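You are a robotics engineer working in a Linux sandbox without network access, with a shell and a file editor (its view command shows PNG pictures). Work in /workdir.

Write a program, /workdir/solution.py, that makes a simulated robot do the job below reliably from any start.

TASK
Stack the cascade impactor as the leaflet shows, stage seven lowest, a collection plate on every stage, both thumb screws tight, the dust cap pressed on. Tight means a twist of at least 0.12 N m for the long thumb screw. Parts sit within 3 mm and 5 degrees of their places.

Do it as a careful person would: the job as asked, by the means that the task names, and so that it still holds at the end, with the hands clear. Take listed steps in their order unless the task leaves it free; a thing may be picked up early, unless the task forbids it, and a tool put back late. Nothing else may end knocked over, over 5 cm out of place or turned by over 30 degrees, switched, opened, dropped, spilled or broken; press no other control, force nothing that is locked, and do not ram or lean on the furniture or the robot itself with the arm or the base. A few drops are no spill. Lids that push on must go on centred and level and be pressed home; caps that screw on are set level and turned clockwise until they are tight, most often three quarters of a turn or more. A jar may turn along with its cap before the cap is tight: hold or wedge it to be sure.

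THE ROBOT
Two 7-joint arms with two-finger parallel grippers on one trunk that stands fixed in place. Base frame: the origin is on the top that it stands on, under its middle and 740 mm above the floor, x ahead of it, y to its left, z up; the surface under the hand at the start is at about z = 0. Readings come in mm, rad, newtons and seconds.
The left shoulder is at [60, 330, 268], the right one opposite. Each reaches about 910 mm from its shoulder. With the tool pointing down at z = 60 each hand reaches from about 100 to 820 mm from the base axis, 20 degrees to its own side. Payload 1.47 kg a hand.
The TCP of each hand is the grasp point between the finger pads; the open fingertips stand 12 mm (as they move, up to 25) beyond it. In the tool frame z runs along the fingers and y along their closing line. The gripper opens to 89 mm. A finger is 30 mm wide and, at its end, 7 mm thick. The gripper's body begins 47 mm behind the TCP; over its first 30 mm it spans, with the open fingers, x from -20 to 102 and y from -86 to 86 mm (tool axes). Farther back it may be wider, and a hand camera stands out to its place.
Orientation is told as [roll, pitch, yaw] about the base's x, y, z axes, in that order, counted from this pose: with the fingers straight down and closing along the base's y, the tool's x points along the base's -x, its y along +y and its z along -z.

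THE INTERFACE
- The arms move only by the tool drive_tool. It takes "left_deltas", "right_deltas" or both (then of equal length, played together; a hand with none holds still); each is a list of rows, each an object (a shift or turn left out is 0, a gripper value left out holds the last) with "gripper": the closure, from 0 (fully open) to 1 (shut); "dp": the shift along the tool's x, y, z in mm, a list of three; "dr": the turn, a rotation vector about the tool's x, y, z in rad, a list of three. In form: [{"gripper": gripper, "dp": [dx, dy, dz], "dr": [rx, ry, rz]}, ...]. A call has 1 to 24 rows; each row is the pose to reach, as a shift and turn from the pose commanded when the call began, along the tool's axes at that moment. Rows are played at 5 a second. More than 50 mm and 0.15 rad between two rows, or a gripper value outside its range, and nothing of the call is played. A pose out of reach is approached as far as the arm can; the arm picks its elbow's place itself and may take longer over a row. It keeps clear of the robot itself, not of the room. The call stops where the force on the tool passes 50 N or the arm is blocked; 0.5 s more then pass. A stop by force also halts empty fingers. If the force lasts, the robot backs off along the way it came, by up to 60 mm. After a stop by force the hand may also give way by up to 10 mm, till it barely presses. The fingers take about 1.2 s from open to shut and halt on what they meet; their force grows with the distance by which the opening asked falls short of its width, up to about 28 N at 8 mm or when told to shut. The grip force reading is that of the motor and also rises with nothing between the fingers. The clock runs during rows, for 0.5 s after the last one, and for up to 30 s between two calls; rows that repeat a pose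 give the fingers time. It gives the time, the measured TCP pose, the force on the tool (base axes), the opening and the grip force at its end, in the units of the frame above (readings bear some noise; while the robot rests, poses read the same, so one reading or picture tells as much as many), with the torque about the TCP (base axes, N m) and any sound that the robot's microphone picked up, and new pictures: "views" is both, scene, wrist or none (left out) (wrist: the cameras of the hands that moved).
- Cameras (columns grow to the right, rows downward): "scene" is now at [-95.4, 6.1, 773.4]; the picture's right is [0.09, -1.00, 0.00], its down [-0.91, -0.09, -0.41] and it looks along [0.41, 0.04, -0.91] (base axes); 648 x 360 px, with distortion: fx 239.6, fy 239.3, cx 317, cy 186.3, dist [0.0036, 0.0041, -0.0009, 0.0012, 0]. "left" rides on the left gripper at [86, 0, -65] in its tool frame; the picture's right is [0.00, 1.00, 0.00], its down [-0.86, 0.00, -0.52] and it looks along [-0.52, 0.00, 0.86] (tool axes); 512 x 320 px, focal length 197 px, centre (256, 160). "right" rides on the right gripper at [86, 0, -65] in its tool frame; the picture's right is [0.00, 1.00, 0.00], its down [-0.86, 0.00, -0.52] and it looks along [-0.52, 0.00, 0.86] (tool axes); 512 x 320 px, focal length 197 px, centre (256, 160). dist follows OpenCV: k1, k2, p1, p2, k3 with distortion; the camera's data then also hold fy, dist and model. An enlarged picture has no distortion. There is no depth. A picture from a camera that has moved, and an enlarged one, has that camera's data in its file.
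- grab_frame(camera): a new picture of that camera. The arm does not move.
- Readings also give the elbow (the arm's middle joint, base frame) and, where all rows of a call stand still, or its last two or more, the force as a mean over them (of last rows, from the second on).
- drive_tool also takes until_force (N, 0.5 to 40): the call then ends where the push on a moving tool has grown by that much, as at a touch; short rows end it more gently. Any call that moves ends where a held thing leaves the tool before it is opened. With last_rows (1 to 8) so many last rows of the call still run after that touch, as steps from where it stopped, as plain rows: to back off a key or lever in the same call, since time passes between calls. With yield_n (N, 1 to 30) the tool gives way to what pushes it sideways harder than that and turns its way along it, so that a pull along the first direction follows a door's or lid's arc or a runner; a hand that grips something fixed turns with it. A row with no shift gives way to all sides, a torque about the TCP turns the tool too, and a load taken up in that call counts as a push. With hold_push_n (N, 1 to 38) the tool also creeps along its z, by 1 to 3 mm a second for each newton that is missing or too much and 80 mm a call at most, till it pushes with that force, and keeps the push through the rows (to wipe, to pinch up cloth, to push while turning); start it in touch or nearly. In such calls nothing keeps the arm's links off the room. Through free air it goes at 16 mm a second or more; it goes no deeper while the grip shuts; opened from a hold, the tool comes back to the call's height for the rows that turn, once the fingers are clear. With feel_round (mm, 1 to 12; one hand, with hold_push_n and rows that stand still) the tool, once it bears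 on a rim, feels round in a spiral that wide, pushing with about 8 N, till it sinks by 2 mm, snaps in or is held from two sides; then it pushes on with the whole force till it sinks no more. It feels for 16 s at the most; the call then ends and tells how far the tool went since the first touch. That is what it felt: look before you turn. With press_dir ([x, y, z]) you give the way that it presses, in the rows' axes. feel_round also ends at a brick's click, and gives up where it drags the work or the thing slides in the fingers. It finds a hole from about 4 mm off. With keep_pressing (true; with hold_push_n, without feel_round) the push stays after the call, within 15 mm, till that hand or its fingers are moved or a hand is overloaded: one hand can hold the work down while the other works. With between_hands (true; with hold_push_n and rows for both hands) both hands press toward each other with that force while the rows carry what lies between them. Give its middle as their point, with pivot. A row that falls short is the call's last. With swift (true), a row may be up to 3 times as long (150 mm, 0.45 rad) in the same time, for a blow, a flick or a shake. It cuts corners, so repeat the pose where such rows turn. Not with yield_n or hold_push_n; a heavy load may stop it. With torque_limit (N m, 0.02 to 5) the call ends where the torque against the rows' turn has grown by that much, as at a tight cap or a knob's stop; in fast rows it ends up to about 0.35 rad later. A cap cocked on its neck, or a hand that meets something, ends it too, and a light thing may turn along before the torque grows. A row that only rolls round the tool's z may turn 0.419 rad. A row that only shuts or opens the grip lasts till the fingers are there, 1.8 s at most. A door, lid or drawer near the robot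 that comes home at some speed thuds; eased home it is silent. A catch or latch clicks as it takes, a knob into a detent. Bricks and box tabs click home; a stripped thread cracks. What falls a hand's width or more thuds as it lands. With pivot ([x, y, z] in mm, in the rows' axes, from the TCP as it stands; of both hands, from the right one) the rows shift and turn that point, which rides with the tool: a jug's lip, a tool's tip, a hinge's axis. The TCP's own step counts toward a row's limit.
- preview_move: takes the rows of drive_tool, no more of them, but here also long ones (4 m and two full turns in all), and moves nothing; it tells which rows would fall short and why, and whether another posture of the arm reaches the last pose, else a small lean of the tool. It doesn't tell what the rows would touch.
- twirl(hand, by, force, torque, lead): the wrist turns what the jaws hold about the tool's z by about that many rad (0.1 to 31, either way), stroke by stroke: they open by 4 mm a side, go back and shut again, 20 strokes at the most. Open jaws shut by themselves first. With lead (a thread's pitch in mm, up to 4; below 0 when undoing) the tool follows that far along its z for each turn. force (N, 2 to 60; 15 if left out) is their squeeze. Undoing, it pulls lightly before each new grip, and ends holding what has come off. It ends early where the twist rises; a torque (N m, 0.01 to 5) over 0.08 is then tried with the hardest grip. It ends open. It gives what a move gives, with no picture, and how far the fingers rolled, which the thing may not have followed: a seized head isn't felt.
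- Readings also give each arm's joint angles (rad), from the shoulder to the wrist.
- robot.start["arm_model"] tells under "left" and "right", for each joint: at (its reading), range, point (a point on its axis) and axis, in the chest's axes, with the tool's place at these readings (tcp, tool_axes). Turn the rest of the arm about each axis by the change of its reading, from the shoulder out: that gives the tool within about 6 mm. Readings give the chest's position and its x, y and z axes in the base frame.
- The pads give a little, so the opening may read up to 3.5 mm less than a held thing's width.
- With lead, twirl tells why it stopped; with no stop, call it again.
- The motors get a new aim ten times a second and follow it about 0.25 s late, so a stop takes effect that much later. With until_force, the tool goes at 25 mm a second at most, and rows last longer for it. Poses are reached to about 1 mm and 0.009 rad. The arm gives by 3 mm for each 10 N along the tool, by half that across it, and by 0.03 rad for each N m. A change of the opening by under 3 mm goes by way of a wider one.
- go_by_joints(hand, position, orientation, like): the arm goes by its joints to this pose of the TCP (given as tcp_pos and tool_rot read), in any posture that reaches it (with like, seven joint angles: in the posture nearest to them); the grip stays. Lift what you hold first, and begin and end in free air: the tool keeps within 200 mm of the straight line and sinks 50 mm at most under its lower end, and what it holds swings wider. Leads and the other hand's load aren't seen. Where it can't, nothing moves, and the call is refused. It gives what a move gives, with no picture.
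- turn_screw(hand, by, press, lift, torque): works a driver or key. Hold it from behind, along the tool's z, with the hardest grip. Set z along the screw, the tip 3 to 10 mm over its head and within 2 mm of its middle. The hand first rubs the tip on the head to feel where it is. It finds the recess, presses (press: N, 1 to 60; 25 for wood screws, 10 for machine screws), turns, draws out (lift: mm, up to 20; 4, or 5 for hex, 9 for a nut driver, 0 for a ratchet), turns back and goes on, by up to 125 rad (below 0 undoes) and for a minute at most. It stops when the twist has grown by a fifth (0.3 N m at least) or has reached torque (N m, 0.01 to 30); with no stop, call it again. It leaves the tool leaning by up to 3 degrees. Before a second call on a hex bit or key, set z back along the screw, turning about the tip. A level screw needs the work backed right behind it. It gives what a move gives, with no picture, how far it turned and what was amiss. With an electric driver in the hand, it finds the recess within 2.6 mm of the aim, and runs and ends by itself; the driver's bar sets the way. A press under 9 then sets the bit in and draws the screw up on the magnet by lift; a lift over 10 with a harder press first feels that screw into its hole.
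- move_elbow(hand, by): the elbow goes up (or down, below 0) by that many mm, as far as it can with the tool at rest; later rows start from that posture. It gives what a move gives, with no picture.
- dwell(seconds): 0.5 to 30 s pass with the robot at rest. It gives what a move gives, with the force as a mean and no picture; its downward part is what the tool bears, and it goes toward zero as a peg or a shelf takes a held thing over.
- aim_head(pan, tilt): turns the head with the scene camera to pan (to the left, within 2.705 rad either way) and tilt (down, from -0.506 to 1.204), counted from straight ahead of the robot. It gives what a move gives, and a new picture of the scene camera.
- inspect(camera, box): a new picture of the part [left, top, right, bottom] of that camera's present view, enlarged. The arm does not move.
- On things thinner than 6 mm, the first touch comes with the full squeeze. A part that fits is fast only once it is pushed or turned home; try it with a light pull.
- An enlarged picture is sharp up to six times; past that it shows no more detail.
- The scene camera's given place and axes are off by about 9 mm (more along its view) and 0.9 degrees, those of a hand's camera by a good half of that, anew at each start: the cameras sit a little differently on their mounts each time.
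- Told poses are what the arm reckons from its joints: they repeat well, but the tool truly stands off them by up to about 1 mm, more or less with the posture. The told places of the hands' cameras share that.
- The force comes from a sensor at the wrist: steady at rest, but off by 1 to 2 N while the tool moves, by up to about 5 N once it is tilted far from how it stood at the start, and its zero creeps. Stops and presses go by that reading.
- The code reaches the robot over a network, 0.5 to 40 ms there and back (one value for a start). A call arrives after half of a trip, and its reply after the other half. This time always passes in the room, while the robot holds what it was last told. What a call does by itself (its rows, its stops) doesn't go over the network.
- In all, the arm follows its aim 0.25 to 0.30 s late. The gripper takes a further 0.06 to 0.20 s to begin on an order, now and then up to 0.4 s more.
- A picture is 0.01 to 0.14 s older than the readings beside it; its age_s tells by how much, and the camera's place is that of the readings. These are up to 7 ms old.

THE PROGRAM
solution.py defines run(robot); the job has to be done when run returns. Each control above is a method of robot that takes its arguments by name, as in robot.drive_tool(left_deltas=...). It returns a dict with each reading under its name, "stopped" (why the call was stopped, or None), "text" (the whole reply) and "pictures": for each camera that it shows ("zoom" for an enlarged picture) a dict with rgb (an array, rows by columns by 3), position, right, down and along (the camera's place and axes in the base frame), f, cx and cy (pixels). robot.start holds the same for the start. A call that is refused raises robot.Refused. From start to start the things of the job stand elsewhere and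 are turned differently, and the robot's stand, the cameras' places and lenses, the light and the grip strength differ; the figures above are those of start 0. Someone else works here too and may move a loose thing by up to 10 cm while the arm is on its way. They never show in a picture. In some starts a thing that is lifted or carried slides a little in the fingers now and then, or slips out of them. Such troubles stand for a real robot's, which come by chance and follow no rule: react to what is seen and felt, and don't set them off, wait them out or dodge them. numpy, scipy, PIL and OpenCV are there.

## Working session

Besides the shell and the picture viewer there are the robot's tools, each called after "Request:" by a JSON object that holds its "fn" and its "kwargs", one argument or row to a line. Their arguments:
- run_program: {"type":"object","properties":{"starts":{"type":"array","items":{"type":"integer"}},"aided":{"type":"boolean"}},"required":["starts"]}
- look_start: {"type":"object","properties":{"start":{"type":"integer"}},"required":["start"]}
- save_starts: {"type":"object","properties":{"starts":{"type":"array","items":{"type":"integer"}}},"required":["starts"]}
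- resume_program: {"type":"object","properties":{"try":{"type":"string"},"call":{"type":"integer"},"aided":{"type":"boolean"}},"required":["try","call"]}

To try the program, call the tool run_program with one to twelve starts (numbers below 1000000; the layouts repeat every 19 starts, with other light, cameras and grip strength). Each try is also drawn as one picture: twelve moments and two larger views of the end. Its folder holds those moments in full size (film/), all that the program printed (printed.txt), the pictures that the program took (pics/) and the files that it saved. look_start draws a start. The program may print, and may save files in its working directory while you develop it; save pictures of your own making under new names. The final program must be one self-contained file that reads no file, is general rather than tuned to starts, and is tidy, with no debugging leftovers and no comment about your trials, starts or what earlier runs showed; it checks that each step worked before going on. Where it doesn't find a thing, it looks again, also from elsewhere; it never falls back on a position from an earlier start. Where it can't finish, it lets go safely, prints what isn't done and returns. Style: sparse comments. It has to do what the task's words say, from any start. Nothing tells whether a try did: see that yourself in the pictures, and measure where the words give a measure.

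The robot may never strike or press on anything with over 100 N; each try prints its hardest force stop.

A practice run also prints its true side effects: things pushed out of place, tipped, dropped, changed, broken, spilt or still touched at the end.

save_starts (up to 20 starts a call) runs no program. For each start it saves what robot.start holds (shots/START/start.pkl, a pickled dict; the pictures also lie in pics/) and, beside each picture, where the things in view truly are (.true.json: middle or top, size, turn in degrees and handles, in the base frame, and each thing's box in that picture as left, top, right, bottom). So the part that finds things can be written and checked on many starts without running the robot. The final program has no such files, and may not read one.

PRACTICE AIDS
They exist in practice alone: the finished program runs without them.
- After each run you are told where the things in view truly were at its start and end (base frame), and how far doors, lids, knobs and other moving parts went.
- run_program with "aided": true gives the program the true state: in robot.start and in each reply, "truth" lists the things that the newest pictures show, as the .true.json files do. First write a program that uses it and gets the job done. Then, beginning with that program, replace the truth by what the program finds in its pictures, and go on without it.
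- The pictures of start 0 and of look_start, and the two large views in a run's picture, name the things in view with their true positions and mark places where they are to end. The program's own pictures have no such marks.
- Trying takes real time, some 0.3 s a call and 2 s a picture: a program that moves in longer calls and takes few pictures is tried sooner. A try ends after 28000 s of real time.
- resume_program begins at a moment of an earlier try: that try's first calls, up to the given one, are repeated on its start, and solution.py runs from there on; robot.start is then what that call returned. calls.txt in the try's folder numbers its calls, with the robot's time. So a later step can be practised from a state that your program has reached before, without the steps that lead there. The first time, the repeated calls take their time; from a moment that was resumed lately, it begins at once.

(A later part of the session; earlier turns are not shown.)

```bash
cd /workdir && cat src/b_parts.py src/c_vision.py
```

```text
# ---------------------------------------------------------------- the parts
# An outline is an array of edge points, each with its place, its direction and the way that it faces.

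def ring(radius, z, at=0.0, outward=False):
    out = heading(np.linspace(0, 2 * np.pi, int(2.5 * radius) + 16, endpoint=False) + radius)
    return np.stack([radius * out + [at, 0, z], np.cross(UP, out), out if outward else 0 * out + UP], 1)


def line(a, b, facing=UP, pitch=3.0):
    points = np.linspace(a, b, int(norm(np.subtract(b, a)) / pitch) + 3)[1:-1]
    return np.stack([points, 0 * points + unit(np.subtract(b, a)), 0 * points + facing], 1)


def rectangle(a, b, z, outward=False, pitch=3.0):
    corners = np.array([[a, b, z], [-a, b, z], [-a, -b, z], [a, -b, z], [a, b, z]], float)
    return np.vstack([line(p, q, np.cross(unit(q - p), UP) if outward else UP, pitch)
                      for p, q in zip(corners, corners[1:])])


def spigot(z):
    return np.vstack([ring(27.9, z), ring(21.1, z + 4), ring(23, z + 4), ring(24, z + 3.3), ring(20.2, z + 3.3)])


class Kind:
    def __init__(self, name, width, height, bite, outline, length=None, border=4):
        self.name, self.width, self.height, self.length = name, width, height, length or width
        self.bite = bite  # height of the fingertips over the part's foot
        self.size = max(width, height)
        self.border = border  # round the part in a close-up; a fluted knob looks round only from afar
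        self.outline = np.vstack(outline)

    @property
    def waist(self):
        """The height of the middle of a turned part's widest band."""
        r, z = SECTIONS[self].T
        return z[r == r.max()].mean()

    def spheres(self):
        if self is SCREW:
            return beads(4 * UP, SHANK * UP, 4, 12)
        if self is YOKE:
            return np.c_[grid(np.linspace(-68, 68, 7), [-10, 0, 10], [6]), np.full(21, 6)]
        return np.c_[(self.width / 2 - 5) * heading(np.arange(8) * np.pi / 4) + 5 * UP, np.full(8, 5)]


SEAT_HEIGHT, STAGE_PITCH, LUG_HEIGHT, CONE_SHOULDER = 34.0, 18.0, 2.0, 32.0
POST_SPAN, POST_HEIGHT, SHANK, STAND_FLOOR, STAND_HEIGHT = 60.0, 75.0, 143.0, 8.0, 60.0
THREAD_PITCH = 1.0
STAGE_ORDER = ['black', 'purple', 'blue', 'green', 'yellow', 'orange', 'red']
HUES = {'red': 0, 'orange': 24, 'yellow': 48, 'green': 138, 'blue': 218, 'purple': 272}

POSTS = np.vstack([ring(r, z, s * POST_SPAN) for s in (1, -1) for r, z in ((8.9, 75), (5.9, 75), (3.15, 72))])
BASE = Kind('base', 90, 75, 16, [spigot(SEAT_HEIGHT), POSTS, rectangle(85, 45, 12, pitch=5)], 170)
STAGE = Kind('stage', 56, 22, 3.5, [spigot(STAGE_PITCH), ring(28, 0.6, outward=True)])
PLATE = Kind('plate', 39, 10, 3.5, [ring(19.6, 10), ring(17.2, 10), ring(19.4, 0.5, outward=True)])
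FILTER = Kind('filter', 39, 10, 3.5, [ring(19.6, 10), ring(19.4, 0.5, outward=True)])
CONE = Kind('cone', 56, 62, 3.5, [ring(27.9, 18), ring(15, 32), ring(8.9, 60.8), ring(8, 62), ring(5.4, 62),
                                  ring(28, 0.6, outward=True)])
YOKE = Kind('yoke', 32, 11, 2.5, [rectangle(74, 16, 11), rectangle(74, 16, 0, True), ring(9.8, 11),
                                  ring(3.8, 11, POST_SPAN), ring(3.8, 11, -POST_SPAN)], 148)
SCREW = Kind('screw', 24, 155, 143.5, [ring(11.1, 155), ring(11.8, SHANK + 0.6, outward=True)], border=35)
CAP = Kind('cap', 24, 15.4, 4, [ring(10.4, 15.4), ring(11.9, 14), ring(11.9, 0.3, outward=True)])
POST = Kind('post', 18, POST_HEIGHT, 20, [ring(8.9, POST_HEIGHT)])
FOOTPRINT = np.vstack([POSTS, rectangle(85, 45, 12)])
TUBE_TOP = np.vstack([ring(8.9, -1.2), ring(8, 0), ring(5.4, 0)])
YOKE_HOLE = np.vstack([ring(3.8, 0), ring(3.8, -YOKE.height, outward=True) * [[1], [1], [-1]]])
SCREW_TIP = np.vstack([line((0, s * r, a), (0, s * r, b), (-1, 0, 0), 2)
                       for s in (1, -1) for r, a, b in ((3, 0, 14), (2.4, 18, 40))]
                      + [ring(3, 0, outward=True), ring(2.4, 14, outward=True)] * 2)

# (radius, height) round the sections of the turned parts: up the outside and back through the inside
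SECTIONS = {kind: np.array(section, float) for kind, section in {
    STAGE: [(28, 0), (28, 18), (24, 18), (23.8, 22), (20.4, 22), (20.2, 18), (0, 18), (0, 14), (24.8, 14), (24.8, 0)],
    CONE: [(28, 0), (28, 18), (15, 32), (9, 32), (9, 62), (5.4, 62), (0, 14), (24.8, 14), (24.8, 0)],
    PLATE: [(19.5, 0), (19.5, 10), (17.2, 10), (17.2, 3), (0, 3), (0, 0)],
    FILTER: [(19.5, 0), (19.5, 10), (0, 10), (0, 0)],
    CAP: [(11.9, 0), (11.9, 14), (10.4, 15.4), (0, 15.4), (0, 11), (9.3, 11), (9.3, 0)],
    SCREW: [(2.6, 0), (2.6, SHANK), (11.7, SHANK), (11.7, 155), (0, 155), (0, 0)],
}.items()}


def waist_height(kind, up):
    """How high a turned part's waist is when it rests on the table with its axis pointing this way."""
    r, z = SECTIONS[kind].T
    return np.max(r * norm(up[:2]) + (kind.waist - z) * up[2])


class Thing:
    """A part on the table, by the middle of its foot."""

    def __init__(self, kind, at, yaw=0.0, colour=None, score=0.0):
        self.kind, self.at, self.yaw, self.colour, self.score = kind, np.array(at, float), yaw, colour, score
        self.rough = self.relayed = False
        self.filter_votes = {FILTER: 1, PLATE: -1}.get(kind, 0)

    @property
    def name(self):
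        return f'{self.colour} {self.kind.name}' if self.colour else self.kind.name

    def blocks(self):
        at, kind = self.at, self.kind
        grown = 8.0 if self.rough and kind.height > 70 else 0.0
        if kind is BASE:
            posts = [block(at + s * POST_SPAN * heading(self.yaw), POST_HEIGHT, 9 + grown) for s in (1, -1)]
            return posts + [block(at, 12, grown, (85, 45), self.yaw), block(at, SEAT_HEIGHT + 4, 28 + grown),
                            block(at, 27, 4 + grown, (0, 46), self.yaw)]
        if kind is YOKE:
            return [block(at, at[2] + kind.height, grown, (74, 16), self.yaw)]
        if kind is CONE:
            return [block(at, at[2] + top, radius) for top, radius in ((19, 28), (26, 22), (32, 15), (62, 9))]
        return [block(at, at[2] + kind.height, kind.width / 2 + grown)]

    def resembles(self, other):
        return self.name == other.name or {self.kind, other.kind} == {PLATE, FILTER}

    def outranks(self, earlier):
        """Whether this sighting is to be believed over an earlier one at the same place."""
        if self.resembles(earlier):
            return earlier.rough or not self.rough
        weight, earlier_weight = (t.score * t.kind.length * (0.6 if t.rough else 1) for t in (self, earlier))
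        return weight > earlier_weight


def overlap(a, b, margin=-8.0):
    small, large = sorted((a, b), key=lambda thing: thing.kind.length)
    return block_distance(small.at * [1, 1, 0] - 20 * UP, large.blocks()) < small.kind.width / 2 + margin


# ---------------------------------------------------------------- pictures

def edge_field(image):
    """Edge strength relative to the local contrast, as a vector at twice the angle of the edge's normal."""
    smooth = cv2.GaussianBlur(image, (0, 0), 0.8)
    gx, gy = cv2.Sobel(smooth, -1, 1, 0) / 8, cv2.Sobel(smooth, -1, 0, 1) / 8
    xx, yy, xy = (gx * gx).sum(2), (gy * gy).sum(2), (gx * gy).sum(2)
    energy = xx + yy
    scale = cv2.dilate(energy, np.ones((5, 5))) + 4 * np.median(energy[::3, ::3]) + 0.3
    return np.dstack([(xx - yy) / scale, 2 * xy / scale])


def without_shadows(field):
    levels = (127.5 + 127 * field).astype(np.uint8)
    return field + 1 - np.dstack([cv2.medianBlur(part, 13) for part in cv2.split(levels)]) / np.float32(127)


def lookup(image, uv, border=cv2.BORDER_CONSTANT):
    flat = np.clip(uv, -9999, 9999).astype(np.float32).reshape(-1, uv.shape[-2], 2)
    values = cv2.remap(image, flat, None, cv2.INTER_LINEAR, borderMode=border)
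    return values.reshape(uv.shape[:-1] + image.shape[2:])


def distinct(ranked, spacing, count):
    kept = []
    while len(ranked) and len(kept) < count:
        kept.append(ranked[0])
        ranked = ranked[norm(ranked - ranked[0]) > spacing]
    return np.array(kept)


class View:
    def __init__(self, position, axes, f, centre, rgb):
        self.position, self.axes, self.f, self.centre = position, axes, f, np.array(centre)
        self.rgb = np.asarray(rgb, np.float32)
        self.size = np.array(self.rgb.shape[1::-1])
        self.fields = {}
        self.told = self.tool = None
        self.close = False

    @classmethod
    def of(cls, picture):
        rgb, f, centre = picture['rgb'], picture['f'], (picture['cx'] - 0.5, picture['cy'] - 0.5)
        if 'dist' in picture:
            lens = np.array([[f, 0, centre[0]], [0, f, centre[1]], [0, 0, 1]])
            rgb = cv2.undistort(np.ascontiguousarray(rgb), lens, np.array(picture['dist'], float))
        axes = spin(rotvec(np.stack([picture[k] for k in ('right', 'down', 'along')], 1)))
        return cls(np.array(picture['position'], float), axes, f, centre, rgb)

    def pixels(self, points):
        seen = (points - self.position) @ self.axes
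        return seen[..., :2] / np.maximum(seen[..., 2:], 1) * self.f + self.centre

    def on_plane(self, uv, z):
        rays = np.insert((uv - self.centre) / self.f, 2, 1, -1) @ self.axes.T
        return self.position + rays * (z - self.position[2]) / np.minimum(rays[..., 2:], -0.05)

    def frames(self, points):
        uv = self.pixels(points)
        return np.all((uv > 1) & (uv < self.size - 2), -1)

    def grain(self, points):
        """The stretch of the table that a pixel covers."""
        steps = np.stack([self.pixels(points + e) - self.pixels(points) for e in np.eye(3)[:2]], -1)
        return np.maximum(np.abs(np.linalg.det(steps)), 1e-6) ** -0.5

    def colours(self, points):
        return lookup(self.rgb, self.pixels(points), cv2.BORDER_REPLICATE)

    def edges(self, blur=0):
        if not self.fields:
            self.fields[0] = without_shadows(edge_field(self.rgb)) if self.close else edge_field(self.rgb)
        if blur not in self.fields:
            self.fields[blur] = cv2.GaussianBlur(self.fields[0], (0, 0), blur)
        return self.fields[blur]

    def match(self, outline, at, axes, blur=0):
        """How well an outline lies on edges, from about 0 to 1, for one pose or many."""
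        seen_axes = (axes.swapaxes(-1, -2) @ self.axes).astype(np.float32)
        outline = outline.astype(np.float32)
        points = outline[:, 0] @ seen_axes + ((at - self.position) @ self.axes).astype(np.float32)[..., None, :]
        ways = outline[:, 1] @ seen_axes
        flat = points[..., :2] / np.maximum(points[..., 2:], 1)
        dx, dy = np.moveaxis(ways[..., :2] - flat * ways[..., 2:], -1, 0)
        field = lookup(self.edges(blur), flat * self.f + self.centre.astype(np.float32))
        along = (field[..., 0] * (dy * dy - dx * dx) - 2 * field[..., 1] * dx * dy) / (dx * dx + dy * dy + 1e-9)
        return along.mean(-1)

    def facing(self, outline, at, axes):
        return outline[((self.position - at - outline[:, 0] @ axes.T) * (outline[:, 2] @ axes.T)).sum(1) > 0]

    def fit(self, outline, at, axes, across, depth=0.0, turns=(0, 0, 0), pivot=None):
        """The best (place, axes, match) of an outline within the given ranges, found from coarse to fine."""
        outline = self.facing(outline, at, axes)
        pivot = np.median(outline[:, 0, 2]) * UP if pivot is None else pivot
        ranges = np.r_[np.broadcast_to(across, 2), depth, turns]
        free = np.flatnonzero(ranges)

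        def poses(values):
            x = np.zeros((len(values), 6))
            x[:, free] = values
            middle = at + axes @ pivot + x[:, :2] @ axes[:, :2].T
            rays = self.position - middle
            turned = axes @ spin(x[:, 3:])
            return middle + rays * x[:, 2:3] / (rays @ axes[:, 2:]) - turned @ pivot, turned

        places, turned = poses(np.vstack([np.zeros(len(free)), np.eye(len(free)) * 1e-3]))
        uv = self.pixels(places[:, None] + outline[:, 0] @ turned.transpose(0, 2, 1))
        per_pixel = np.minimum(1e-3 / np.maximum(norm(uv[1:] - uv[0]).max(1), 1e-9), ranges[free])
        step = 1.0
        while np.prod(2 * np.round(ranges[free] / per_pixel / step) + 1) > 2500:
            step *= 1.2
        tried = grid(*[np.arange(-n, n + 1) for n in np.round(ranges[free] / per_pixel / step)]) * step
        around = grid(*[[-1, 0, 1]] * len(free))
        around = around[np.abs(around).sum(1) <= 2]
        while True:
            scores = self.match(outline[::2] if step > 2 else outline, *poses(tried * per_pixel), int(step / 1.7))
            best = distinct(tried[np.argsort(-scores)[:300]], 1.5 * max(step, 1), 14 if step > 0.7 else 3)
            if step < 0.1:
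                place, turned = poses(best[:1] * per_pixel)
                return place[0], turned[0], float(scores.max())
            step *= 0.7
            tried = (best[:, None] + around * step).reshape(-1, len(free))
            tried = np.clip(tried, -ranges[free] / per_pixel, ranges[free] / per_pixel)


# ---------------------------------------------------------------- finding things

def shade(view, at, z, radii):
    """Colours on circles round a part's axis, relative to the table's colour."""
    around = heading(np.linspace(0, 2 * np.pi, 24, endpoint=False))
    own = view.colours(np.vstack([at * [1, 1, 0] + z * UP + r * around for r in radii]))
    table = view.colours(np.vstack([at * [1, 1, 0] + z * UP + (max(radii) + r) * around for r in (18, 25, 32)]))
    return own / np.maximum(np.median(table, 0), 1)


def colour_name(shades):
    hue, saturation, value = cv2.cvtColor(np.median(shades, 0).reshape(1, 1, 3), cv2.COLOR_RGB2HSV)[0, 0]
    if saturation > 0.33 and saturation * value > 0.2:
        return min(HUES, key=lambda name: abs(wrap(hue - HUES[name], 360)))
    return 'black' if value < 0.55 else 'grey'


def unbroken(view, outline, at, axes):
    """Whether every side of a round outline lies on edges."""
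    outline = view.facing(outline, at, axes)
    sides = bearing(outline[:, 0].T) % (2 * np.pi) // (np.pi / 3)
    return min(view.match(outline[sides == k], at, axes) for k in range(6)) > 0.12


def examine(view, kind, at, across, depth=0.0, yaw=None):
    """The thing with the shape of this kind that stands near a place, or None."""
    sweep = {BASE: np.pi / 2 if yaw is None else 0.1, YOKE: 0.1}.get(kind, 0)
    if kind in (PLATE, FILTER):
        foot, _, score = view.fit(FILTER.outline, at, np.eye(3), across, depth)
        face = shade(view, foot, foot[2] + 10, (5, 10, 14, 16)).mean(1)
        kind = FILTER if score > 0.48 and face.mean() > 1.25 and face.std() < 0.07 * face.mean() else PLATE
    at, axes, score = view.fit(kind.outline, at, turn(2, yaw or 0.0), across, depth, (0, 0, sweep))
    colour, right = None, False
    if kind is STAGE:
        colour = colour_name(shade(view, at, at[2] + 20, (19, 22, 25)))
        right = colour != 'grey' and score > 0.25
    elif kind in (PLATE, FILTER):
        right = score > 0.3 and colour_name(shade(view, at, at[2] + 10, (5, 10, 18))) == 'grey'
    elif kind is CAP:
        right = score > 0.42 and colour_name(shade(view, at, at[2] + 15, (3, 7))) == 'red'
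    elif kind is SCREW:
        face = shade(view, at, at[2] + 155, (2, 5, 8)).mean(1)
        least_score, most_grain = (0.33, 0.16) if view.close else (0.42, 0.07)
        right = score > least_score and face.mean() < 0.7 and face.std() < most_grain * face.mean()
    elif kind is CONE:
        bore = shade(view, at, at[2] + 62, (1, 2.5)).mean()
        right = score > 0.27 and bore < 0.8 and colour_name(shade(view, at, at[2] + 24, (20, 24))) == 'grey'
    elif kind is BASE:
        right = score > 0.29 and view.match(POSTS, at, axes) > 0.15
    elif kind is YOKE:
        right = score > 0.35
    if right and (kind in (CONE, BASE, YOKE) or unbroken(view, kind.outline, at, axes)):
        return Thing(kind, at, bearing(axes[:, 0]), colour, score)
    return None


def ring_peaks(field, radius):
    """Pixels round which edges form a circle of this radius, the clearest first."""
    v, u = np.mgrid[-int(radius) - 3:int(radius) + 4, -int(radius) - 3:int(radius) + 4]
    band = np.exp(-0.5 * ((np.hypot(u, v) - radius) / 0.7) ** 2)
    angle = 2 * np.arctan2(v, u)
    response = sum(cv2.filter2D(field[..., k], -1, band * wave(angle) / band.sum())
                   for k, wave in enumerate((np.cos, np.sin)))
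    peaks = np.argwhere((response > 0.17) & (response == cv2.dilate(response, np.ones((13, 13)))))
    return peaks[np.argsort(-response[tuple(peaks.T)])]


def legible(view, points, zoom=1):
    steep = apart(points, view.position) < 1.45 * view.position[2]
    return view.frames(points) & (view.grain(points) < 2.1 * zoom) & steep


def bare(view, at, radius):
    """Whether the table shows no edge round a place."""
    steps = np.arange(-radius, radius + 0.1, 1.5)
    patch = grid(steps, steps, [0.0]).reshape(len(steps), len(steps), 3)
    grey = cv2.GaussianBlur(np.log(view.colours(at * [1, 1, 0] + patch) + 10), (0, 0), 1)
    contrast = np.abs(grey - cv2.GaussianBlur(grey, (0, 0), 3)).max(2)
    return np.percentile(contrast[norm(patch) < radius], 98) < 0.03


def detect(view, in_sight, depth):
    """All parts that a picture shows; in_sight tells which points it can show at all."""
    cells = grid(np.arange(-330, 880, 30.0), np.arange(-930, 931, 30.0), [0.0])
    cells = cells[legible(view, cells)]
    if len(cells) < 4:
        return []
    pitch = float(np.clip(np.median(view.grain(cells)), 0.9, 1.4))
    xs, ys = (np.arange(cells[:, k].min() - 45, cells[:, k].max() + 45, pitch) for k in (0, 1))
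    ground = grid(xs, ys, [0.0]).reshape(len(xs), len(ys), 3)
    flat = view.colours(ground)
    field = edge_field(flat) * view.frames(ground)[..., None]
    guesses = []
    for kinds, radius, z in (([STAGE, CONE], 28, 18), ([STAGE], 22, 22), ([PLATE], 19.3, 10), ([CAP], 11.5, 14),
                             ([BASE], 22, 38), ([BASE], 28, 34), ([SCREW], 11.7, 163)):
        shrink = 1 - z / view.position[2]
        if shrink < 0.3:
            continue
        tops = view.position + (ground[tuple(ring_peaks(field, radius / shrink / pitch).T)] - view.position) * shrink
        for top in tops[in_sight(tops)][:25]:
            colour = colour_name(shade(view, top, z, (0.4 * radius, 0.75 * radius)))
            suits = {STAGE: colour != 'grey', CAP: colour == 'red', SCREW: shade(view, top, z, (3, 7)).mean() < 0.7}
            foot = top * [1, 1, 0]
            guesses += [(kind, foot + STAND_FLOOR * UP * (kind is SCREW), None) for kind in kinds
                        if suits.get(kind, colour == 'grey')]
    brightness = cv2.GaussianBlur(flat.max(2), (0, 0), 1)
    table = cv2.resize(cv2.medianBlur(brightness[::6, ::6].astype(np.uint8), 25), brightness.shape[::-1])
    for blob in cv2.findContours((brightness < 0.6 * table).astype(np.uint8), cv2.RETR_LIST, cv2.CHAIN_APPROX_NONE)[0]:
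        middle, (a, b), angle = cv2.minAreaRect(ground[blob[:, 0, 1], blob[:, 0, 0], :2].astype(np.float32))
        if 135 < max(a, b) < 175 and 26 < min(a, b) < 58:
            at = view.position + (np.r_[middle, 0] - view.position) * (1 - 5.5 / view.position[2])
            if in_sight(at[None])[0]:
                guesses.append((YOKE, at * [1, 1, 0], np.radians(angle + 90 * (b > a))))
    found = []
    for kind, at, yaw in guesses:
        if not any(thing.kind is kind and apart(thing.at, at) < 8 for thing in found):
            thing = examine(view, kind, at, 6, depth, yaw)
            if thing:
                top = thing.at + (at[2] + kind.height / 2) * UP if kind is not SCREW else thing.at + kind.height * UP
                level = view.on_plane(view.pixels(top), top[2] - thing.at[2] + at[2])
                thing.at = np.r_[level[:2], at[2]]
                found.append(thing)
    kept = []
    for thing in sorted(found, key=lambda t: -t.score * t.kind.width):
        if not any(overlap(thing, other) for other in kept):
            kept.append(thing)
    return [thing for thing in kept
            if view.frames(thing.at + thing.kind.outline[:, 0] @ turn(2, thing.yaw).T).mean() > 0.95]


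@cache
def contour(kind, beside, above):
    """The edges of a turned part that show from a point beside its axis, along its x, and above its foot."""
    section = SECTIONS[kind]
    edges = [ring(r, z) for r, z in section if r]
    for (r, z), (next_r, next_z) in zip(section, section[1:]):
        grazed = r + (next_r - r) / (next_z - z) * (above - z) if next_z > z else np.inf
        if abs(grazed) < beside:
            edges += [line(r * out + z * UP, next_r * out + next_z * UP, pitch=2)
                      for out in heading(np.arccos(grazed / beside) * np.array([1, -1]))]
    edges = np.vstack(edges)
    rays = edges[:, :1] + unit([beside, 0, above] - edges[:, :1]) * np.arange(1.5, 60, 1.5)[:, None]
    solid = cv2.fillPoly(np.zeros((640, 120), np.uint8), [(4 * section + [0, 4]).astype(np.int32)], 1)
    inside = lookup(cv2.erode(solid, None), np.stack([4 * norm(rays[..., :2]), 4 * rays[..., 2] + 4], -1))
    return edges[~inside.any(1) & (edges[:, 0, 2] > kind.waist - 50)]


def support(views, kind, waists, ups, blur):
    """How much of the edges in the views a turned part explains, for poses that lie close together."""
    feet, total = waists - kind.waist * ups, 0
    for view in views:
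        eye = view.position - feet.mean(0)
        across = unit(np.cross(ups, eye))
        axes = np.stack([np.cross(across, ups), across, ups], -1)
        outline = contour(kind, *np.round(eye @ axes[0], -1)[::2])
        match = view.match(outline[::1 + int(blur)], feet, axes, int(blur * view.f / norm(eye)))
        total += np.sqrt(np.maximum(match, 0) * np.sqrt(len(outline) / (5 * kind.width)))
    return (total / len(views)) ** 2 * (1 + 0.07 * ups[:, 2])


def tumbled(views, kind, at, others):
    """The best (support, waist, axis) of a turned part that lies anyhow near a place, but not at the other waists."""
    def best(waists, ups, blur):
        scores = support(views, kind, waists, ups, blur) * np.all(norm(waists[:, None] - others) > 12, 1)
        scores /= 1 + (apart(waists, at) / 80) ** 2
        return np.c_[scores, waists, ups + 0 * waists][scores.argmax()]

    step = 0.1 if kind is SCREW else np.pi / 11
    tilts = [1.3, 1.5, 1.7] if kind is SCREW else np.arange(7 if kind is FILTER else 12) * step
    attitudes = [np.sin(tilt) * heading(way) + np.cos(tilt) * UP for tilt in tilts
                 for way in np.linspace(0, 2 * np.pi, int(2 * np.pi * np.sin(tilt) / step) + 1, endpoint=False)]
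    places = at * [1, 1, 0] + grid(*[np.arange(-36, 37, 3.0)] * 2, [0, 10, 21])
    guesses = np.array([best(places + waist_height(kind, up) * UP, up[None], 1.6) for up in attitudes])
    poses = distinct(guesses[np.argsort(-guesses[:, 0])] * [1, 1, 1, 1, 30, 30, 30], 13, 20)
    chance = np.random.default_rng(0)
    for pose, spread in product(poses, 2.5 * 0.8 ** np.arange(12)):
        shifts, turns = np.insert(chance.normal(0, spread, (2, 120, 3)), 0, 0, 1)
        pose[:] = best(pose[1:4] + shifts, unit(unit(pose[4:]) + 2 * turns / min(kind.size, 80)), spread / 2)
    DEBUG('poses', *[(round(p[0], 2), int(np.degrees(np.arccos(p[6])))) for p in poses[np.argsort(-poses[:, 0])[:8]]])
    pose = poses[poses[:, 0].argmax()]
    return pose[0], pose[1:4], pose[4:]


def hollow(views, at):
    """Whether the cap shows its dark inside."""
    inside, rim = (np.mean([shade(view, at, CAP.height, radii) for view in views]) for radii in ((4, 7), (10.3,)))
    return inside < 0.8 * rim


def has_colour(view, at, thing):
    colour = thing.colour or {CAP: 'red', SCREW: 'black'}.get(thing.kind, 'grey')
    return colour_name(shade(view, at, at[2], (2, 4, 12))[:48]) == colour


def strays(view, thing, near, in_the_open):
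    """Where something of a fallen part's size and colour lies on the open table, the likeliest place first."""
    uv = grid(*[np.arange(0, n, 4) + 1.5 for n in view.size])
    ground, spots = view.on_plane(uv, 0), view.on_plane(uv, thing.kind.width / 3)
    shown = legible(view, ground)
    shown[shown] = in_the_open(ground[shown])
    mask = cv2.resize(shown.reshape(view.size // 4).T.astype(np.float32), tuple(view.size.tolist()))
    strong = view.edges(1) * (mask * (norm(view.edges(1)) > 0.45))[..., None]
    # unlike a shadow or the table's rim, a part has edges that run in all directions
    spread = thing.kind.width / 3 * view.f / view.position[2]
    clutter = cv2.GaussianBlur(norm(strong), (0, 0), spread) - norm(cv2.GaussianBlur(strong, (0, 0), spread))
    clutter = clutter[2::4, 2::4].T.ravel() * shown * spread
    likely = np.argsort(-clutter / (apart(spots, near) + 200))[:1000]
    spots = spots[likely[clutter[likely] > 0.25]]
    return distinct(spots[[has_colour(view, at, thing) for at in spots]], 45, 3)


LEAFLET_HALF_WIDTH, LEAFLET_RUN, LEAFLET_HEIGHT, LEAFLET_FOOT, TABLE_DEPTH = 210.0, 140.0, 264.0, 190.0, 900.0


def find_leaflet(view):
    """The middle of the leaflet's front edge and the bearing in which it leans back, or None."""
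    def sheet(across, up):
        return np.stack(np.broadcast_arrays(up * LEAFLET_RUN, across * LEAFLET_HALF_WIDTH, up * LEAFLET_HEIGHT), -1)

    grey = np.log(view.rgb.mean(2) + 10)
    ink = np.minimum(cv2.morphologyEx(grey, cv2.MORPH_BLACKHAT, np.ones((7, 7))), 0.3)
    ink = cv2.GaussianBlur(ink, (0, 0), 3)
    inside = sheet(*grid(np.linspace(-0.85, 0.85, 7), np.linspace(0.1, 0.8, 5)).T)
    beside = sheet(*np.vstack([grid([-1.2, 1.2], [0.1, 0.4, 0.8]), grid([-0.7, 0, 0.7], [-0.1, 1.15])]).T)
    places = grid(np.arange(150, 800, 15.0), np.arange(-550, 550, 15.0), [0.0])
    corners = sheet(np.array([-1, 1, 1, -1, -1]), np.array([0, 0, 1, 1, 0]))
    outline = np.vstack([line(a, b, (-1, 0, 0.5), 8) for a, b in zip(corners, corners[1:])])
    fits = []
    for yaw in np.arange(-1.4, 1.41, 0.1):
        on, off = (lookup(ink, view.pixels(places[:, None] + points @ turn(2, yaw).T)) for points in (inside, beside))
        printed = np.sqrt(on).mean(1) - 0.5 * np.sqrt(off).mean(1)
        fits.append(view.fit(outline, places[printed.argmax()], turn(2, yaw), 70, 0, (0, 0, 0.08)))

    def merit(fit):
        paper, table = (lookup(grey, view.pixels(fit[0] + sheet(*np.vstack([
            grid(np.linspace(-1, 1, 20), [-out]), grid([-1 - out, 1 + out], np.linspace(0, 0.5, 8))]).T) @ fit[1].T))
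            for out in (-0.02, 0.04))
        return fit[2] + np.clip(paper - table, 0, 0.25).mean()

    fits = sorted(fits, key=merit)[-8:]
    at, axes, score = max(fits + [view.fit(outline, *fit[:2], 25, 30, (0, 0, 0.12)) for fit in fits], key=merit)
    return (view.on_plane(view.pixels(at), 0), bearing(axes[:, 0])) if score > 0.22 else None


def leaflet_blocks(at, yaw):
    fronts = np.arange(8) / 8 * LEAFLET_RUN
    return [block(at + (front + LEAFLET_FOOT) / 2 * heading(yaw), (k + 1) / 8 * LEAFLET_HEIGHT, 8,
                  ((LEAFLET_FOOT - front) / 2, LEAFLET_HALF_WIDTH + 10), yaw) for k, front in enumerate(fronts)]


def find_wall(view, at, yaw):
    """A point and the bearing of the wall, from the dark ledge at the table's back behind the leaflet."""
    grey = np.log(view.rgb.mean(2) + 10)
    along = np.r_[-700:-250:15, 250:700:15][:, None]
    best = []
    for angle in yaw + np.arange(-0.22, 0.221, 0.015):
        for distance in np.arange(200, 400, 5.0):
            ledge = at + distance * heading(angle) + along * heading(angle + np.pi / 2)
            front, dark, back = (lookup(grey, view.pixels(ledge + d * heading(angle)), cv2.BORDER_REPLICATE)
                                 for d in (-25, 0, 55))
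            best.append((np.clip(np.minimum(front, back) - dark, 0, 0.3).mean(), distance, angle))
    score, distance, angle = max(best)
    if score < 0.04:
        distance, angle = 220, yaw
    return at + (distance + 10) * heading(angle), angle
```

```bash
cd /workdir && cat src/d_arm.py src/e_bench.py
```

```text
# ---------------------------------------------------------------- driving an arm

class Arm:
    def __init__(self, robot, hand, readings):
        self.robot, self.hand, self.readings = robot, hand, readings
        self.aim = self.pose
        self.opening = FULL_OPENING
        self.mount = np.zeros(6)
        self.calibrated = False
        self.camera_offsets = []
        self.lens = View.of(readings['pictures'][hand])
        self.load = None

    @property
    def pose(self):
        axes = Rotation.from_euler('xyz', self.read('tool_rot')).as_matrix() @ DOWN
        return self.read('tcp_pos'), axes

    @property
    def joints(self):
        return self.read('joint angles')

    def read(self, name):
        return np.array(self.readings[f'{self.hand}_{name}'], float)

    def call(self, control, **arguments):
        try:
            reply = getattr(self.robot, control)(**arguments)
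        except self.robot.Refused as refusal:
            raise Blocked(f'{control} refused: {refusal}')
        self.readings.update(reply)
        if self.load and control != 'dwell' and 'left the tool' in str(reply.get('stopped')):
            self.aim = self.pose
            raise Dropped(f'the {self.load.thing.name} has slipped out')
        return reply

    def spheres(self):
        if self.load is None:
            return hand_spheres(self.opening)
        return np.vstack([hand_spheres(self.load.thing.kind.width), self.load.spheres()])

    def jump(self, q):
        """A straight joint move; tells whether the arm kept to it."""
        for stop in pieces(self.hand, self.joints, q):
            tcp, axes = tool_pose(self.hand, stop)
            reply = self.call('go_by_joints', hand=self.hand, position=tcp.tolist(), like=stop.tolist(),
                              orientation=Rotation.from_matrix(axes @ DOWN).as_euler('xyz').tolist())
            self.aim = tcp, axes
            if reply['stopped'] or norm(self.pose[0] - tcp) > 8:
                self.aim = self.pose
                raise Trouble(f"the {self.hand} arm was stopped: {reply['stopped']}")
            if np.abs(self.joints - stop).max() > 0.45:
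                DEBUG('DEVIATED', self.hand, stop, self.joints)
                return False
        return True

    def rows(self, tcp, axes, step):
        origin, frame = self.aim
        shift, twist = (tcp - origin) @ frame, rotvec(frame.T @ axes)
        count = int(max(norm(shift) / step, norm(twist) / 0.14)) + 1
        return [{'dp': (shift * k / count).tolist(), 'dr': (twist * k / count).tolist()} for k in range(1, count + 1)]

    def can_play(self, rows):
        return 'fall short' not in self.call('preview_move', **{f'{self.hand}_deltas': rows})['text']

    def reaches(self, tcp, axes):
        return self.can_play(self.rows(tcp, axes, 40)[-24:])

    def drive(self, rows, **options):
        origin, frame = self.aim
        reply = self.call('drive_tool', **{f'{self.hand}_deltas': rows}, **options)
        shift, twist = frame @ rows[-1].get('dp', np.zeros(3)), np.array(rows[-1].get('dr', np.zeros(3)))
        self.aim = origin + shift, frame @ spin(twist)
        if {'hold_push_n', 'yield_n'} & set(options) or 'out of reach' in reply['text']:
            self.aim = self.pose
        elif reply['stopped']:
            share = (self.pose[0] - origin) @ shift / max(shift @ shift, 1e-6)
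            self.aim = origin + shift * share, frame @ spin(twist * share)
        return reply

    def move(self, tcp, axes=None, step=30, **options):
        """A straight move of the tool; tells whether it got there."""
        axes = self.aim[1] if axes is None else axes
        while True:
            rows = self.rows(tcp, axes, step)
            reply = self.drive(rows[:24], **options)
            if reply['stopped'] or 'out of reach' in reply['text']:
                return False
            if len(rows) <= 24:
                return True

    def shift(self, by, **options):
        return self.move(self.aim[0] + by, **options)

    def grip(self, opening):
        if opening != self.opening:
            self.opening = opening
            self.drive([{'gripper': float(np.clip(1 - opening / FULL_OPENING, 0, 1))}] * 2)
        return float(self.read('grip_width'))

    def holds(self):
        return self.read('grip_width') > self.load.thing.kind.width / 2

    def roll_rows(self, goal):
        """Rows that bring the last joint to an angle, counted clockwise."""
        angle = goal - joint_signs(self.hand)[6] * self.joints[6]
        return [{'dr': [0, 0, turned]} for turned in np.linspace(0, angle, int(abs(angle) / 0.41) + 2)[1:]]

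    def roll(self, goal, opening, **options):
        """Sets the fingers and turns about the tool's axis; tells whether the turn was completed."""
        rows = self.roll_rows(goal)
        if opening != self.opening:
            self.opening = opening
            rows.insert(0, {'gripper': 1 - opening / FULL_OPENING})
        tcp = self.aim[0]
        if self.drive(rows, **options)['stopped']:
            self.aim = tcp, self.pose[1]
            return False
        return True

    def twirl(self, angle, torque):
        """Turns a knob on; tells whether the twist rose to the torque."""
        reply = self.call('twirl', hand=self.hand, by=angle, lead=THREAD_PITCH, torque=torque)
        self.aim, self.opening = self.pose, float(self.read('grip_width'))
        return 'torque asked' in str(reply['stopped'])

    def settle(self, point, goal, tolerance=0.3, level=False):
        """Corrects the aim until a point of the tool frame stands over the goal, or at it."""
        for attempt in range(10):
            tcp, axes = self.pose
            error = (goal - tcp - axes @ point) * [1, 1, level]
            if norm(error) < tolerance + 0.03 * attempt or norm(error) > 5:
                break
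            self.shift(0.7 * error)

    def height_over(self, goal):
        tcp, axes = self.pose
        return (tcp + axes @ self.load.at - goal)[2]

    def mounted(self, view, mount=None):
        mount = self.mount if mount is None else mount
        return View(view.position + view.axes @ mount[:3], view.axes @ spin(mount[3:]), view.f, view.centre, view.rgb)

    def camera(self, tcp, axes):
        """The view that the hand's camera would have from a pose."""
        lens = self.lens
        return self.mounted(View(tcp + axes @ CAMERA_PLACE, axes @ CAMERA_AXES, lens.f, lens.centre, lens.rgb))

    def picture(self, box=None):
        if box is None:
            told = View.of(self.call('grab_frame', camera=self.hand)['pictures'][self.hand])
        else:
            told = View.of(self.call('inspect', camera=self.hand, box=box)['pictures']['zoom'])
        axes = told.axes @ CAMERA_AXES.T
        self.camera_offsets.append(told.position - axes @ CAMERA_PLACE - self.pose[0])
        told.position = told.position - np.median(self.camera_offsets, 0)
        view = self.mounted(told)
        view.told, view.tool = told, (told.position - axes @ CAMERA_PLACE, axes)
        return view

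    def close_up(self, points, margin=10.0):
        camera = self.camera(*self.pose)
        uv = camera.pixels(np.reshape(points, (-1, 1, 3)) + margin * grid([-1, 1], [-1, 1], [0])).reshape(-1, 2)
        size = camera.size * np.clip((np.ptp(uv, axis=0) / camera.size).max(), 1 / 6, 1)
        corner = np.clip((uv.min(0) + uv.max(0) - size) / 2, 0, camera.size - size)
        view = self.picture(np.r_[corner, corner + size].round().astype(int).tolist())
        view.close = True
        return view


class Load:
    """A part in the fingers, by its foot and axes in the tool frame."""

    def __init__(self, thing, tool, at, axes):
        self.thing, self.at, self.axes = thing, (at - tool[0]) @ tool[1], tool[1].T @ axes

    @property
    def lean(self):
        return np.arcsin(self.axes[0, 2])

    def spheres(self):
        body = self.thing.kind.spheres()
        return np.c_[self.at + body[:, :3] @ self.axes.T, body[:, 3]]

    def tool_pose(self, at, yaw):
        """Where the tool has to be for the part to stand level at a place."""
        axes = turn(2, yaw) @ self.axes.T
        return at - axes @ self.at, axes


# ---------------------------------------------------------------- the bench: what stands where, and ways through it

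HEAD_TILT = 1.2
HOVER = 115.0
PARTS = (['base', 'filter', 'cone', 'yoke', 'cap', 'screw', 'screw'] + ['plate'] * len(STAGE_ORDER)
         + [f'{colour} stage' for colour in STAGE_ORDER])


def hand_fits(tool, low, high, axes, blocks, margin=1.0):
    hand = np.linspace(low, high, 9)[:, None] + tool[:, :3] @ axes.T
    return (block_distance(hand, blocks) - tool[:, 3]).min() > margin


def way_up(thing, axes):
    """How a hand comes and goes, for each mm of height: along its fingers where a part lies free on the table."""
    return axes[:, 2] / axes[2, 2] if thing and thing.at[2] < 1 else UP


def crowding(gap):
    return np.where(gap > 1, 10 / (np.clip(gap, 1, 30) + 2), np.inf)


class Way:
    """How an arm works at a tool pose: its postures from there up, and where the other arm parks."""

    def __init__(self, arm, cost, tcp, axes, tool, postures):
        self.arm, self.cost, self.tcp, self.axes, self.tool, self.postures = arm, cost, tcp, axes, tool, postures
        self.park = None


class Bench:
    def __init__(self, robot):
        self.readings = dict(robot.start)
        self.arms = [Arm(robot, hand, self.readings) for hand in SIDE]
        self.call = self.arms[0].call
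        self.things, self.fixtures, self.screw_stand, self.stack = [], [], [], []
        self.cells = self.unseen = self.fallen = self.fell_at = None
        self.failed_ways = []
        self.on_table = [np.zeros(3)]

    def other(self, arm):
        return self.arms[arm is self.arms[0]]

    def named(self, name):
        return [thing for thing in self.things if thing.name == name]

    def blocks(self, without=None):
        loose = [b for thing in self.things + self.stack if thing is not without for b in thing.blocks()]
        return MAST_FOOT + ARM_FEET + self.fixtures + self.screw_stand + loose

    def body(self, arm):
        centres, radii = arm_spheres(arm.hand, arm.joints, arm.spheres())
        radii[COLUMN - 1] = SHOULDER_RADIUS
        return np.c_[centres[0], radii]

    def space(self, arm, without=None):
        return Space(arm.hand, arm.spheres(), self.blocks(without), np.vstack([self.body(self.other(arm)), MAST]))

    def go(self, arm, q):
        if np.abs(q - arm.joints).max() < 0.12 and norm(tool_pose(arm.hand, q)[0] - arm.pose[0]) < 4:
            return
        tcp, axes = arm.aim
        if eased(axes) is not axes:
            arm.move(tcp, eased(axes))
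        for _ in range(3):
            if all(arm.jump(step) for step in self.space(arm).route(arm.joints, q)):
                return
        raise Blocked(f'the {arm.hand} arm does not take the posture')

    def parks(self, arm):
        """Folded postures that are clear of the room, the nearest first."""
        q = PARKED + np.arange(-2.8, 2.81, 0.2)[:, None] * np.eye(7)[0]
        q = q[Space(arm.hand, arm.spheres(), self.blocks(), MAST).clearance(q) > 20]
        return q[np.argsort(np.abs(q[:, 0] - arm.joints[0]))]

    def make_room(self, way):
        """Chooses the other arm's posture for a way."""
        centres, radii = arm_spheres(way.arm.hand, way.postures, way.tool)
        centres, radii = centres.reshape(-1, 3), np.tile(radii, len(centres))
        other = self.other(way.arm)
        parks = self.parks(other)
        bodies, sizes = arm_spheres(other.hand, parks, other.spheres())
        by_the_mast = parks[:, 0] > 1.5
        room = np.minimum(sphere_gap(bodies[:, COLUMN:], sizes[COLUMN:], centres, radii), 140 - 85 * by_the_mast)
        way.park = parks[np.argmax(room > 0.9 * room.max() - 3)]
        way.cost += crowding(leeway(room.max())) - crowding(np.inf)

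    def plan(self, arms, poses, tool, lift=HOVER, without=None, raised=0.0):
        """The best way to one of the poses (tcp, axes, cost), straight down from above, or None."""
        blocks, ways = self.blocks(without), []
        heights = np.linspace(raised, lift, 4)
        for arm in arms:
            fixed = np.vstack([self.body(self.other(arm))[:COLUMN], MAST])
            space = Space(arm.hand, tool, blocks, fixed)
            for tcp, axes, cost in poses:
                stops = tcp + np.outer(heights, way_up(without, axes))
                if not hand_fits(tool, stops[0], stops[-1], axes, blocks):
                    continue
                q = postures(arm.hand, stops[-1], eased(axes))
                q = q[ordinary(q)]
                q = q[np.argsort(awkwardness(q))[::2]]
                track = q[:, None]
                for stop in stops[-2 if eased(axes) is axes else -1::-1] if lift else []:
                    if len(track):
                        q, reached = follow(arm.hand, track[:, 0], stop, axes)
                        track = np.concatenate([q[:, None], track], 1)[reached]
                if len(track):
                    gaps = space.clearance(track.reshape(-1, 7)).reshape(len(track), -1).min(1)
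                    costs = cost + (awkwardness(track[:, 0]) + awkwardness(track[:, -1])) / 2
                    for failed in self.failed_ways:
                        if failed.arm is arm and norm(failed.tcp - tcp) < 30:
                            costs += 2 * np.exp(-norm(track[:, -1] - failed.postures[-1]) ** 2)
                            costs += 0.2 + 0.3 * (failed.axes[:, 2] @ axes[:, 2] > 0.99)
                    costs += crowding(gaps)
                    ways += [Way(arm, costs[k], tcp, axes, tool, track[k]) for k in np.argsort(costs)[:7:3]
                             if costs[k] < np.inf]
        best = None
        for way in sorted(ways, key=lambda w: w.cost)[:40]:
            if best and way.cost > best.cost - 0.05:
                break
            self.make_room(way)
            if way.cost < (best.cost if best else np.inf):
                best = way
        return best

    def approach(self, way):
        """Brings the arm to the top of a way; tells whether it is there and can go down."""
        arm = way.arm
        for by_way_of_park in (False, True):
            with suppress(Blocked):
                if by_way_of_park:
                    self.withdraw(arm)
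                self.go(self.other(arm), way.park)
                self.go(arm, way.postures[-1])
                if len(way.postures) == 1 or arm.reaches(way.tcp, way.axes):
                    return True
                break
        DEBUG('FAILED WAY', arm.hand, way.tcp, way.postures[-1], way.cost)
        self.failed_ways.append(way)
        return False

    def withdraw(self, arm):
        """Parks an arm where it is out of the other's way."""
        parks = self.parks(arm)
        parks = parks[np.argsort(np.sin(parks[:, 0]) > 0.5, kind='stable')]
        for park in parks[self.space(arm).clearance(parks) > 10][:7:2]:
            with suppress(Blocked):
                return self.go(arm, park)
        raise Blocked(f'the {arm.hand} arm cannot withdraw')

    # looking

    def in_sight(self, view, points, spheres):
        rays, centres = points - view.position, spheres[:, :3] - view.position
        along = np.maximum(unit(rays) @ centres.T, 0)
        outside = norm(centres) > spheres[:, 3] + 20
        hidden = ((norm(centres) ** 2 - along ** 2 < spheres[:, 3] ** 2) & (along < norm(rays)[:, None]) & outside)
        heights = np.maximum(np.array([0, 30, 55, 100, 160, 230])[:, None], points[:, 2])
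        steps = points + rays * ((heights - points[:, 2]) / np.minimum(rays[:, 2], -1))[..., None]
        walls = self.fixtures + MAST_FOOT
        return view.frames(points) & ~hidden.any(1) & (block_distance(steps, walls).min(0) > -5)

    def covered(self, view, cells, spheres, zoom=1):
        """The places at which a view would show a part whole and large enough."""
        good = legible(view, cells, zoom)
        for corner in 24 * grid([-1, 1], [-1, 1], [0.3]):
            good[good] = self.in_sight(view, cells[good] + corner, spheres)
        return good

    def screens(self):
        """Spheres that hide what lies behind them."""
        stack = [np.r_[thing.at + 9 * UP, 30] for thing in self.stack if thing.kind in (STAGE, CONE, YOKE)]
        knobs = [np.r_[thing.at + 135 * UP, 17] for thing in self.things + self.stack if thing.kind is SCREW]
        return np.vstack([self.body(arm) for arm in self.arms] + [MAST] + stack + knobs)

    def scan(self, view, rough):
        """Brings the map up to date with what a view shows."""
        spheres = self.screens()
        self.unseen[self.covered(view, self.cells, spheres)] *= 0.03
        self.things = [thing for thing in self.things if rough or thing.kind in (BASE, SCREW)
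                       or not self.covered(view, thing.at[None], spheres)[0] or not bare(view, thing.at, 30)]
        for found in detect(view, lambda points: self.in_sight(view, points, spheres), 25 if rough else 5)[::-1]:
            found.rough = rough
            self.note(found)

    def note(self, found):
        if self.stack and (found.kind is BASE or overlap(found, self.named('base')[0])):
            return
        if found.kind is FILTER and self.stack:
            found.kind = PLATE
        if found.kind is not FILTER and self.lacking(found.name) < 1:
            return
        rivals = [thing for thing in self.things if (thing.kind is SCREW) == (found.kind is SCREW) and (
            overlap(thing, found) or found.resembles(thing) and apart(thing.at, found.at) < 36)]
        if self.fallen and found.resembles(self.fallen) and found.kind is not SCREW:
            if not any(found.resembles(thing) for thing in rivals):
                return
        if not all(found.outranks(thing) for thing in rivals):
            return
        if found.kind in (PLATE, FILTER):
            found.filter_votes += 0.9 * sum(thing.filter_votes for thing in rivals)
            found.kind = FILTER if found.filter_votes > 0 and not self.stack else PLATE
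        found.relayed = any(thing.relayed for thing in rivals)
        self.things = [thing for thing in self.things if thing not in rivals] + [found]
        if found.kind not in (PLATE, FILTER):
            near = [thing for thing in self.named(found.name) if apart(thing.at, found.at) < 190 or thing.kind is BASE]
            for moved in near[::-1][self.lacking(found.name):]:
                self.things.remove(moved)
        screws = [thing.at * [1, 1, 0] for thing in self.named('screw')]
        if len(screws) == 2 and abs(apart(*screws) - 70) < 15:
            self.screw_stand = [block(np.mean(screws, 0), STAND_FLOOR, 3, (60, 35), bearing(screws[1] - screws[0]))]
            self.screw_stand += [block(at, STAND_HEIGHT, 12) for at in screws]

    def lacking(self, name):
        """How many parts of this name should still be on the table."""
        used = self.stack + [arm.load.thing for arm in self.arms if arm.load]
        return PARTS.count(name) - sum(thing.name == name for thing in used)

    def mosaic(self, whole, zoom, take):
        """One large view, pieced together from enlarged pictures."""
        view = View(whole.position, whole.axes, whole.f * zoom, (whole.centre + 0.5) * zoom - 0.5,
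                    cv2.resize(whole.rgb, None, fx=zoom, fy=zoom, interpolation=cv2.INTER_CUBIC))
        size = whole.size / zoom * 1.06
        for corner in grid(*np.linspace(0, whole.size - size, zoom).T):
            tile = take(np.r_[corner, corner + size].astype(int).tolist())
            scale = view.f / tile.f
            warp = np.c_[np.eye(2) * scale, view.centre - (tile.centre - 3) * scale]
            sharp = cv2.warpAffine(tile.rgb[3:-3, 3:-3], warp, tuple(view.size.tolist()), borderValue=[np.nan] * 3)
            inside = ~np.isnan(sharp)
            view.rgb[inside] = sharp[inside] * view.rgb[inside].mean() / sharp[inside].mean()
        return view

    def overview(self, pan):
        """What the head sees, at the camera's own size and enlarged."""
        view = View.of(self.call('aim_head', pan=pan, tilt=HEAD_TILT)['pictures']['scene'])
        sharp = self.mosaic(view, 3, lambda box: View.of(
            self.call('inspect', camera='scene', box=box)['pictures']['zoom']))
        view.rgb = cv2.resize(sharp.rgb, tuple(view.size.tolist()), interpolation=cv2.INTER_AREA)
        return view, sharp

    def survey(self):
        for arm in self.arms:
            azimuth = bearing(arm.pose[0] - shoulder(arm.hand)) * joint_signs(arm.hand)[0]
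            arm.jump(DRAWN_IN + [azimuth, 0, 0, 0, 0, 0, arm.joints[6]])
            arm.jump(PARKED + azimuth * np.eye(7)[0])
        for pan in (0.0, 0.5, -0.5):
            view, sharp = self.overview(pan)
            leaflet = find_leaflet(view)
            if leaflet:
                break
        else:
            raise Trouble('the leaflet and the wall behind it are not in sight')
        wall, facing = find_wall(view, *leaflet)
        self.fixtures = leaflet_blocks(*leaflet) + [block(wall + 500 * heading(facing), 2000, 0, (500, 2000), facing)]
        cells = grid(np.arange(-330, 880, 30.0), np.arange(-930, 931, 30.0), [0.0])
        in_reach = np.min([apart(cells, shoulder(hand)) for hand in SIDE], 0) < 800
        on_table = ((wall - cells) @ heading(facing) < TABLE_DEPTH) & (block_distance(cells, self.blocks()) > 10)
        self.cells = cells[in_reach & on_table]
        self.unseen = np.ones(len(self.cells))
        self.scan(sharp, True)
        for _ in range(8):
            if all(len(self.named(name)) >= PARTS.count(name) for name in PARTS):
                break
            self.look_elsewhere()
        self.on_table += [thing.at for thing in self.things] + [leaflet[0]]

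    def look_elsewhere(self):
        """Looks with a hand's camera from where it shows the most of what is least known; gives the view."""
        places = np.array([thing.at for thing in self.things] + self.on_table)
        weights = self.unseen * (np.exp(-apart(self.cells[:, None], places).min(1) / 90) + 0.01)
        likely = np.argsort(-weights)[:160]
        outlooks = []
        for arm in self.arms:
            fixed = np.vstack([self.body(a)[:COLUMN] for a in self.arms] + [MAST])
            tool = arm.spheres()
            for azimuth, radius, twist in grid(np.arange(-2.8, 2.9, 0.4), [240, 370, 500], [-1.5, 0, 1.5]):
                tcp = shoulder(arm.hand) * [1, 1, 0] + radius * heading(azimuth) + 330 * UP
                axes = down(azimuth + np.pi + twist)
                spheres = np.vstack([fixed, np.c_[tcp + tool[:, :3] @ axes.T, tool[:, 3]]])
                shown = likely[self.covered(arm.camera(tcp, axes), self.cells[likely], spheres, 2)]
                outlooks.append((weights[shown].sum(), arm, tcp, axes, shown))
        for _, arm, tcp, axes, shown in sorted(outlooks, key=lambda outlook: -outlook[0]):
            way = self.plan([arm], [(tcp, axes, 0)], arm.spheres(), 0)
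            if way and way.cost < 1.2 and self.approach(way):
                self.unseen[shown] *= 0.5
                view = self.mosaic(arm.picture(), 2, arm.picture)
                self.scan(view, not arm.calibrated)
                return view
        return None
```

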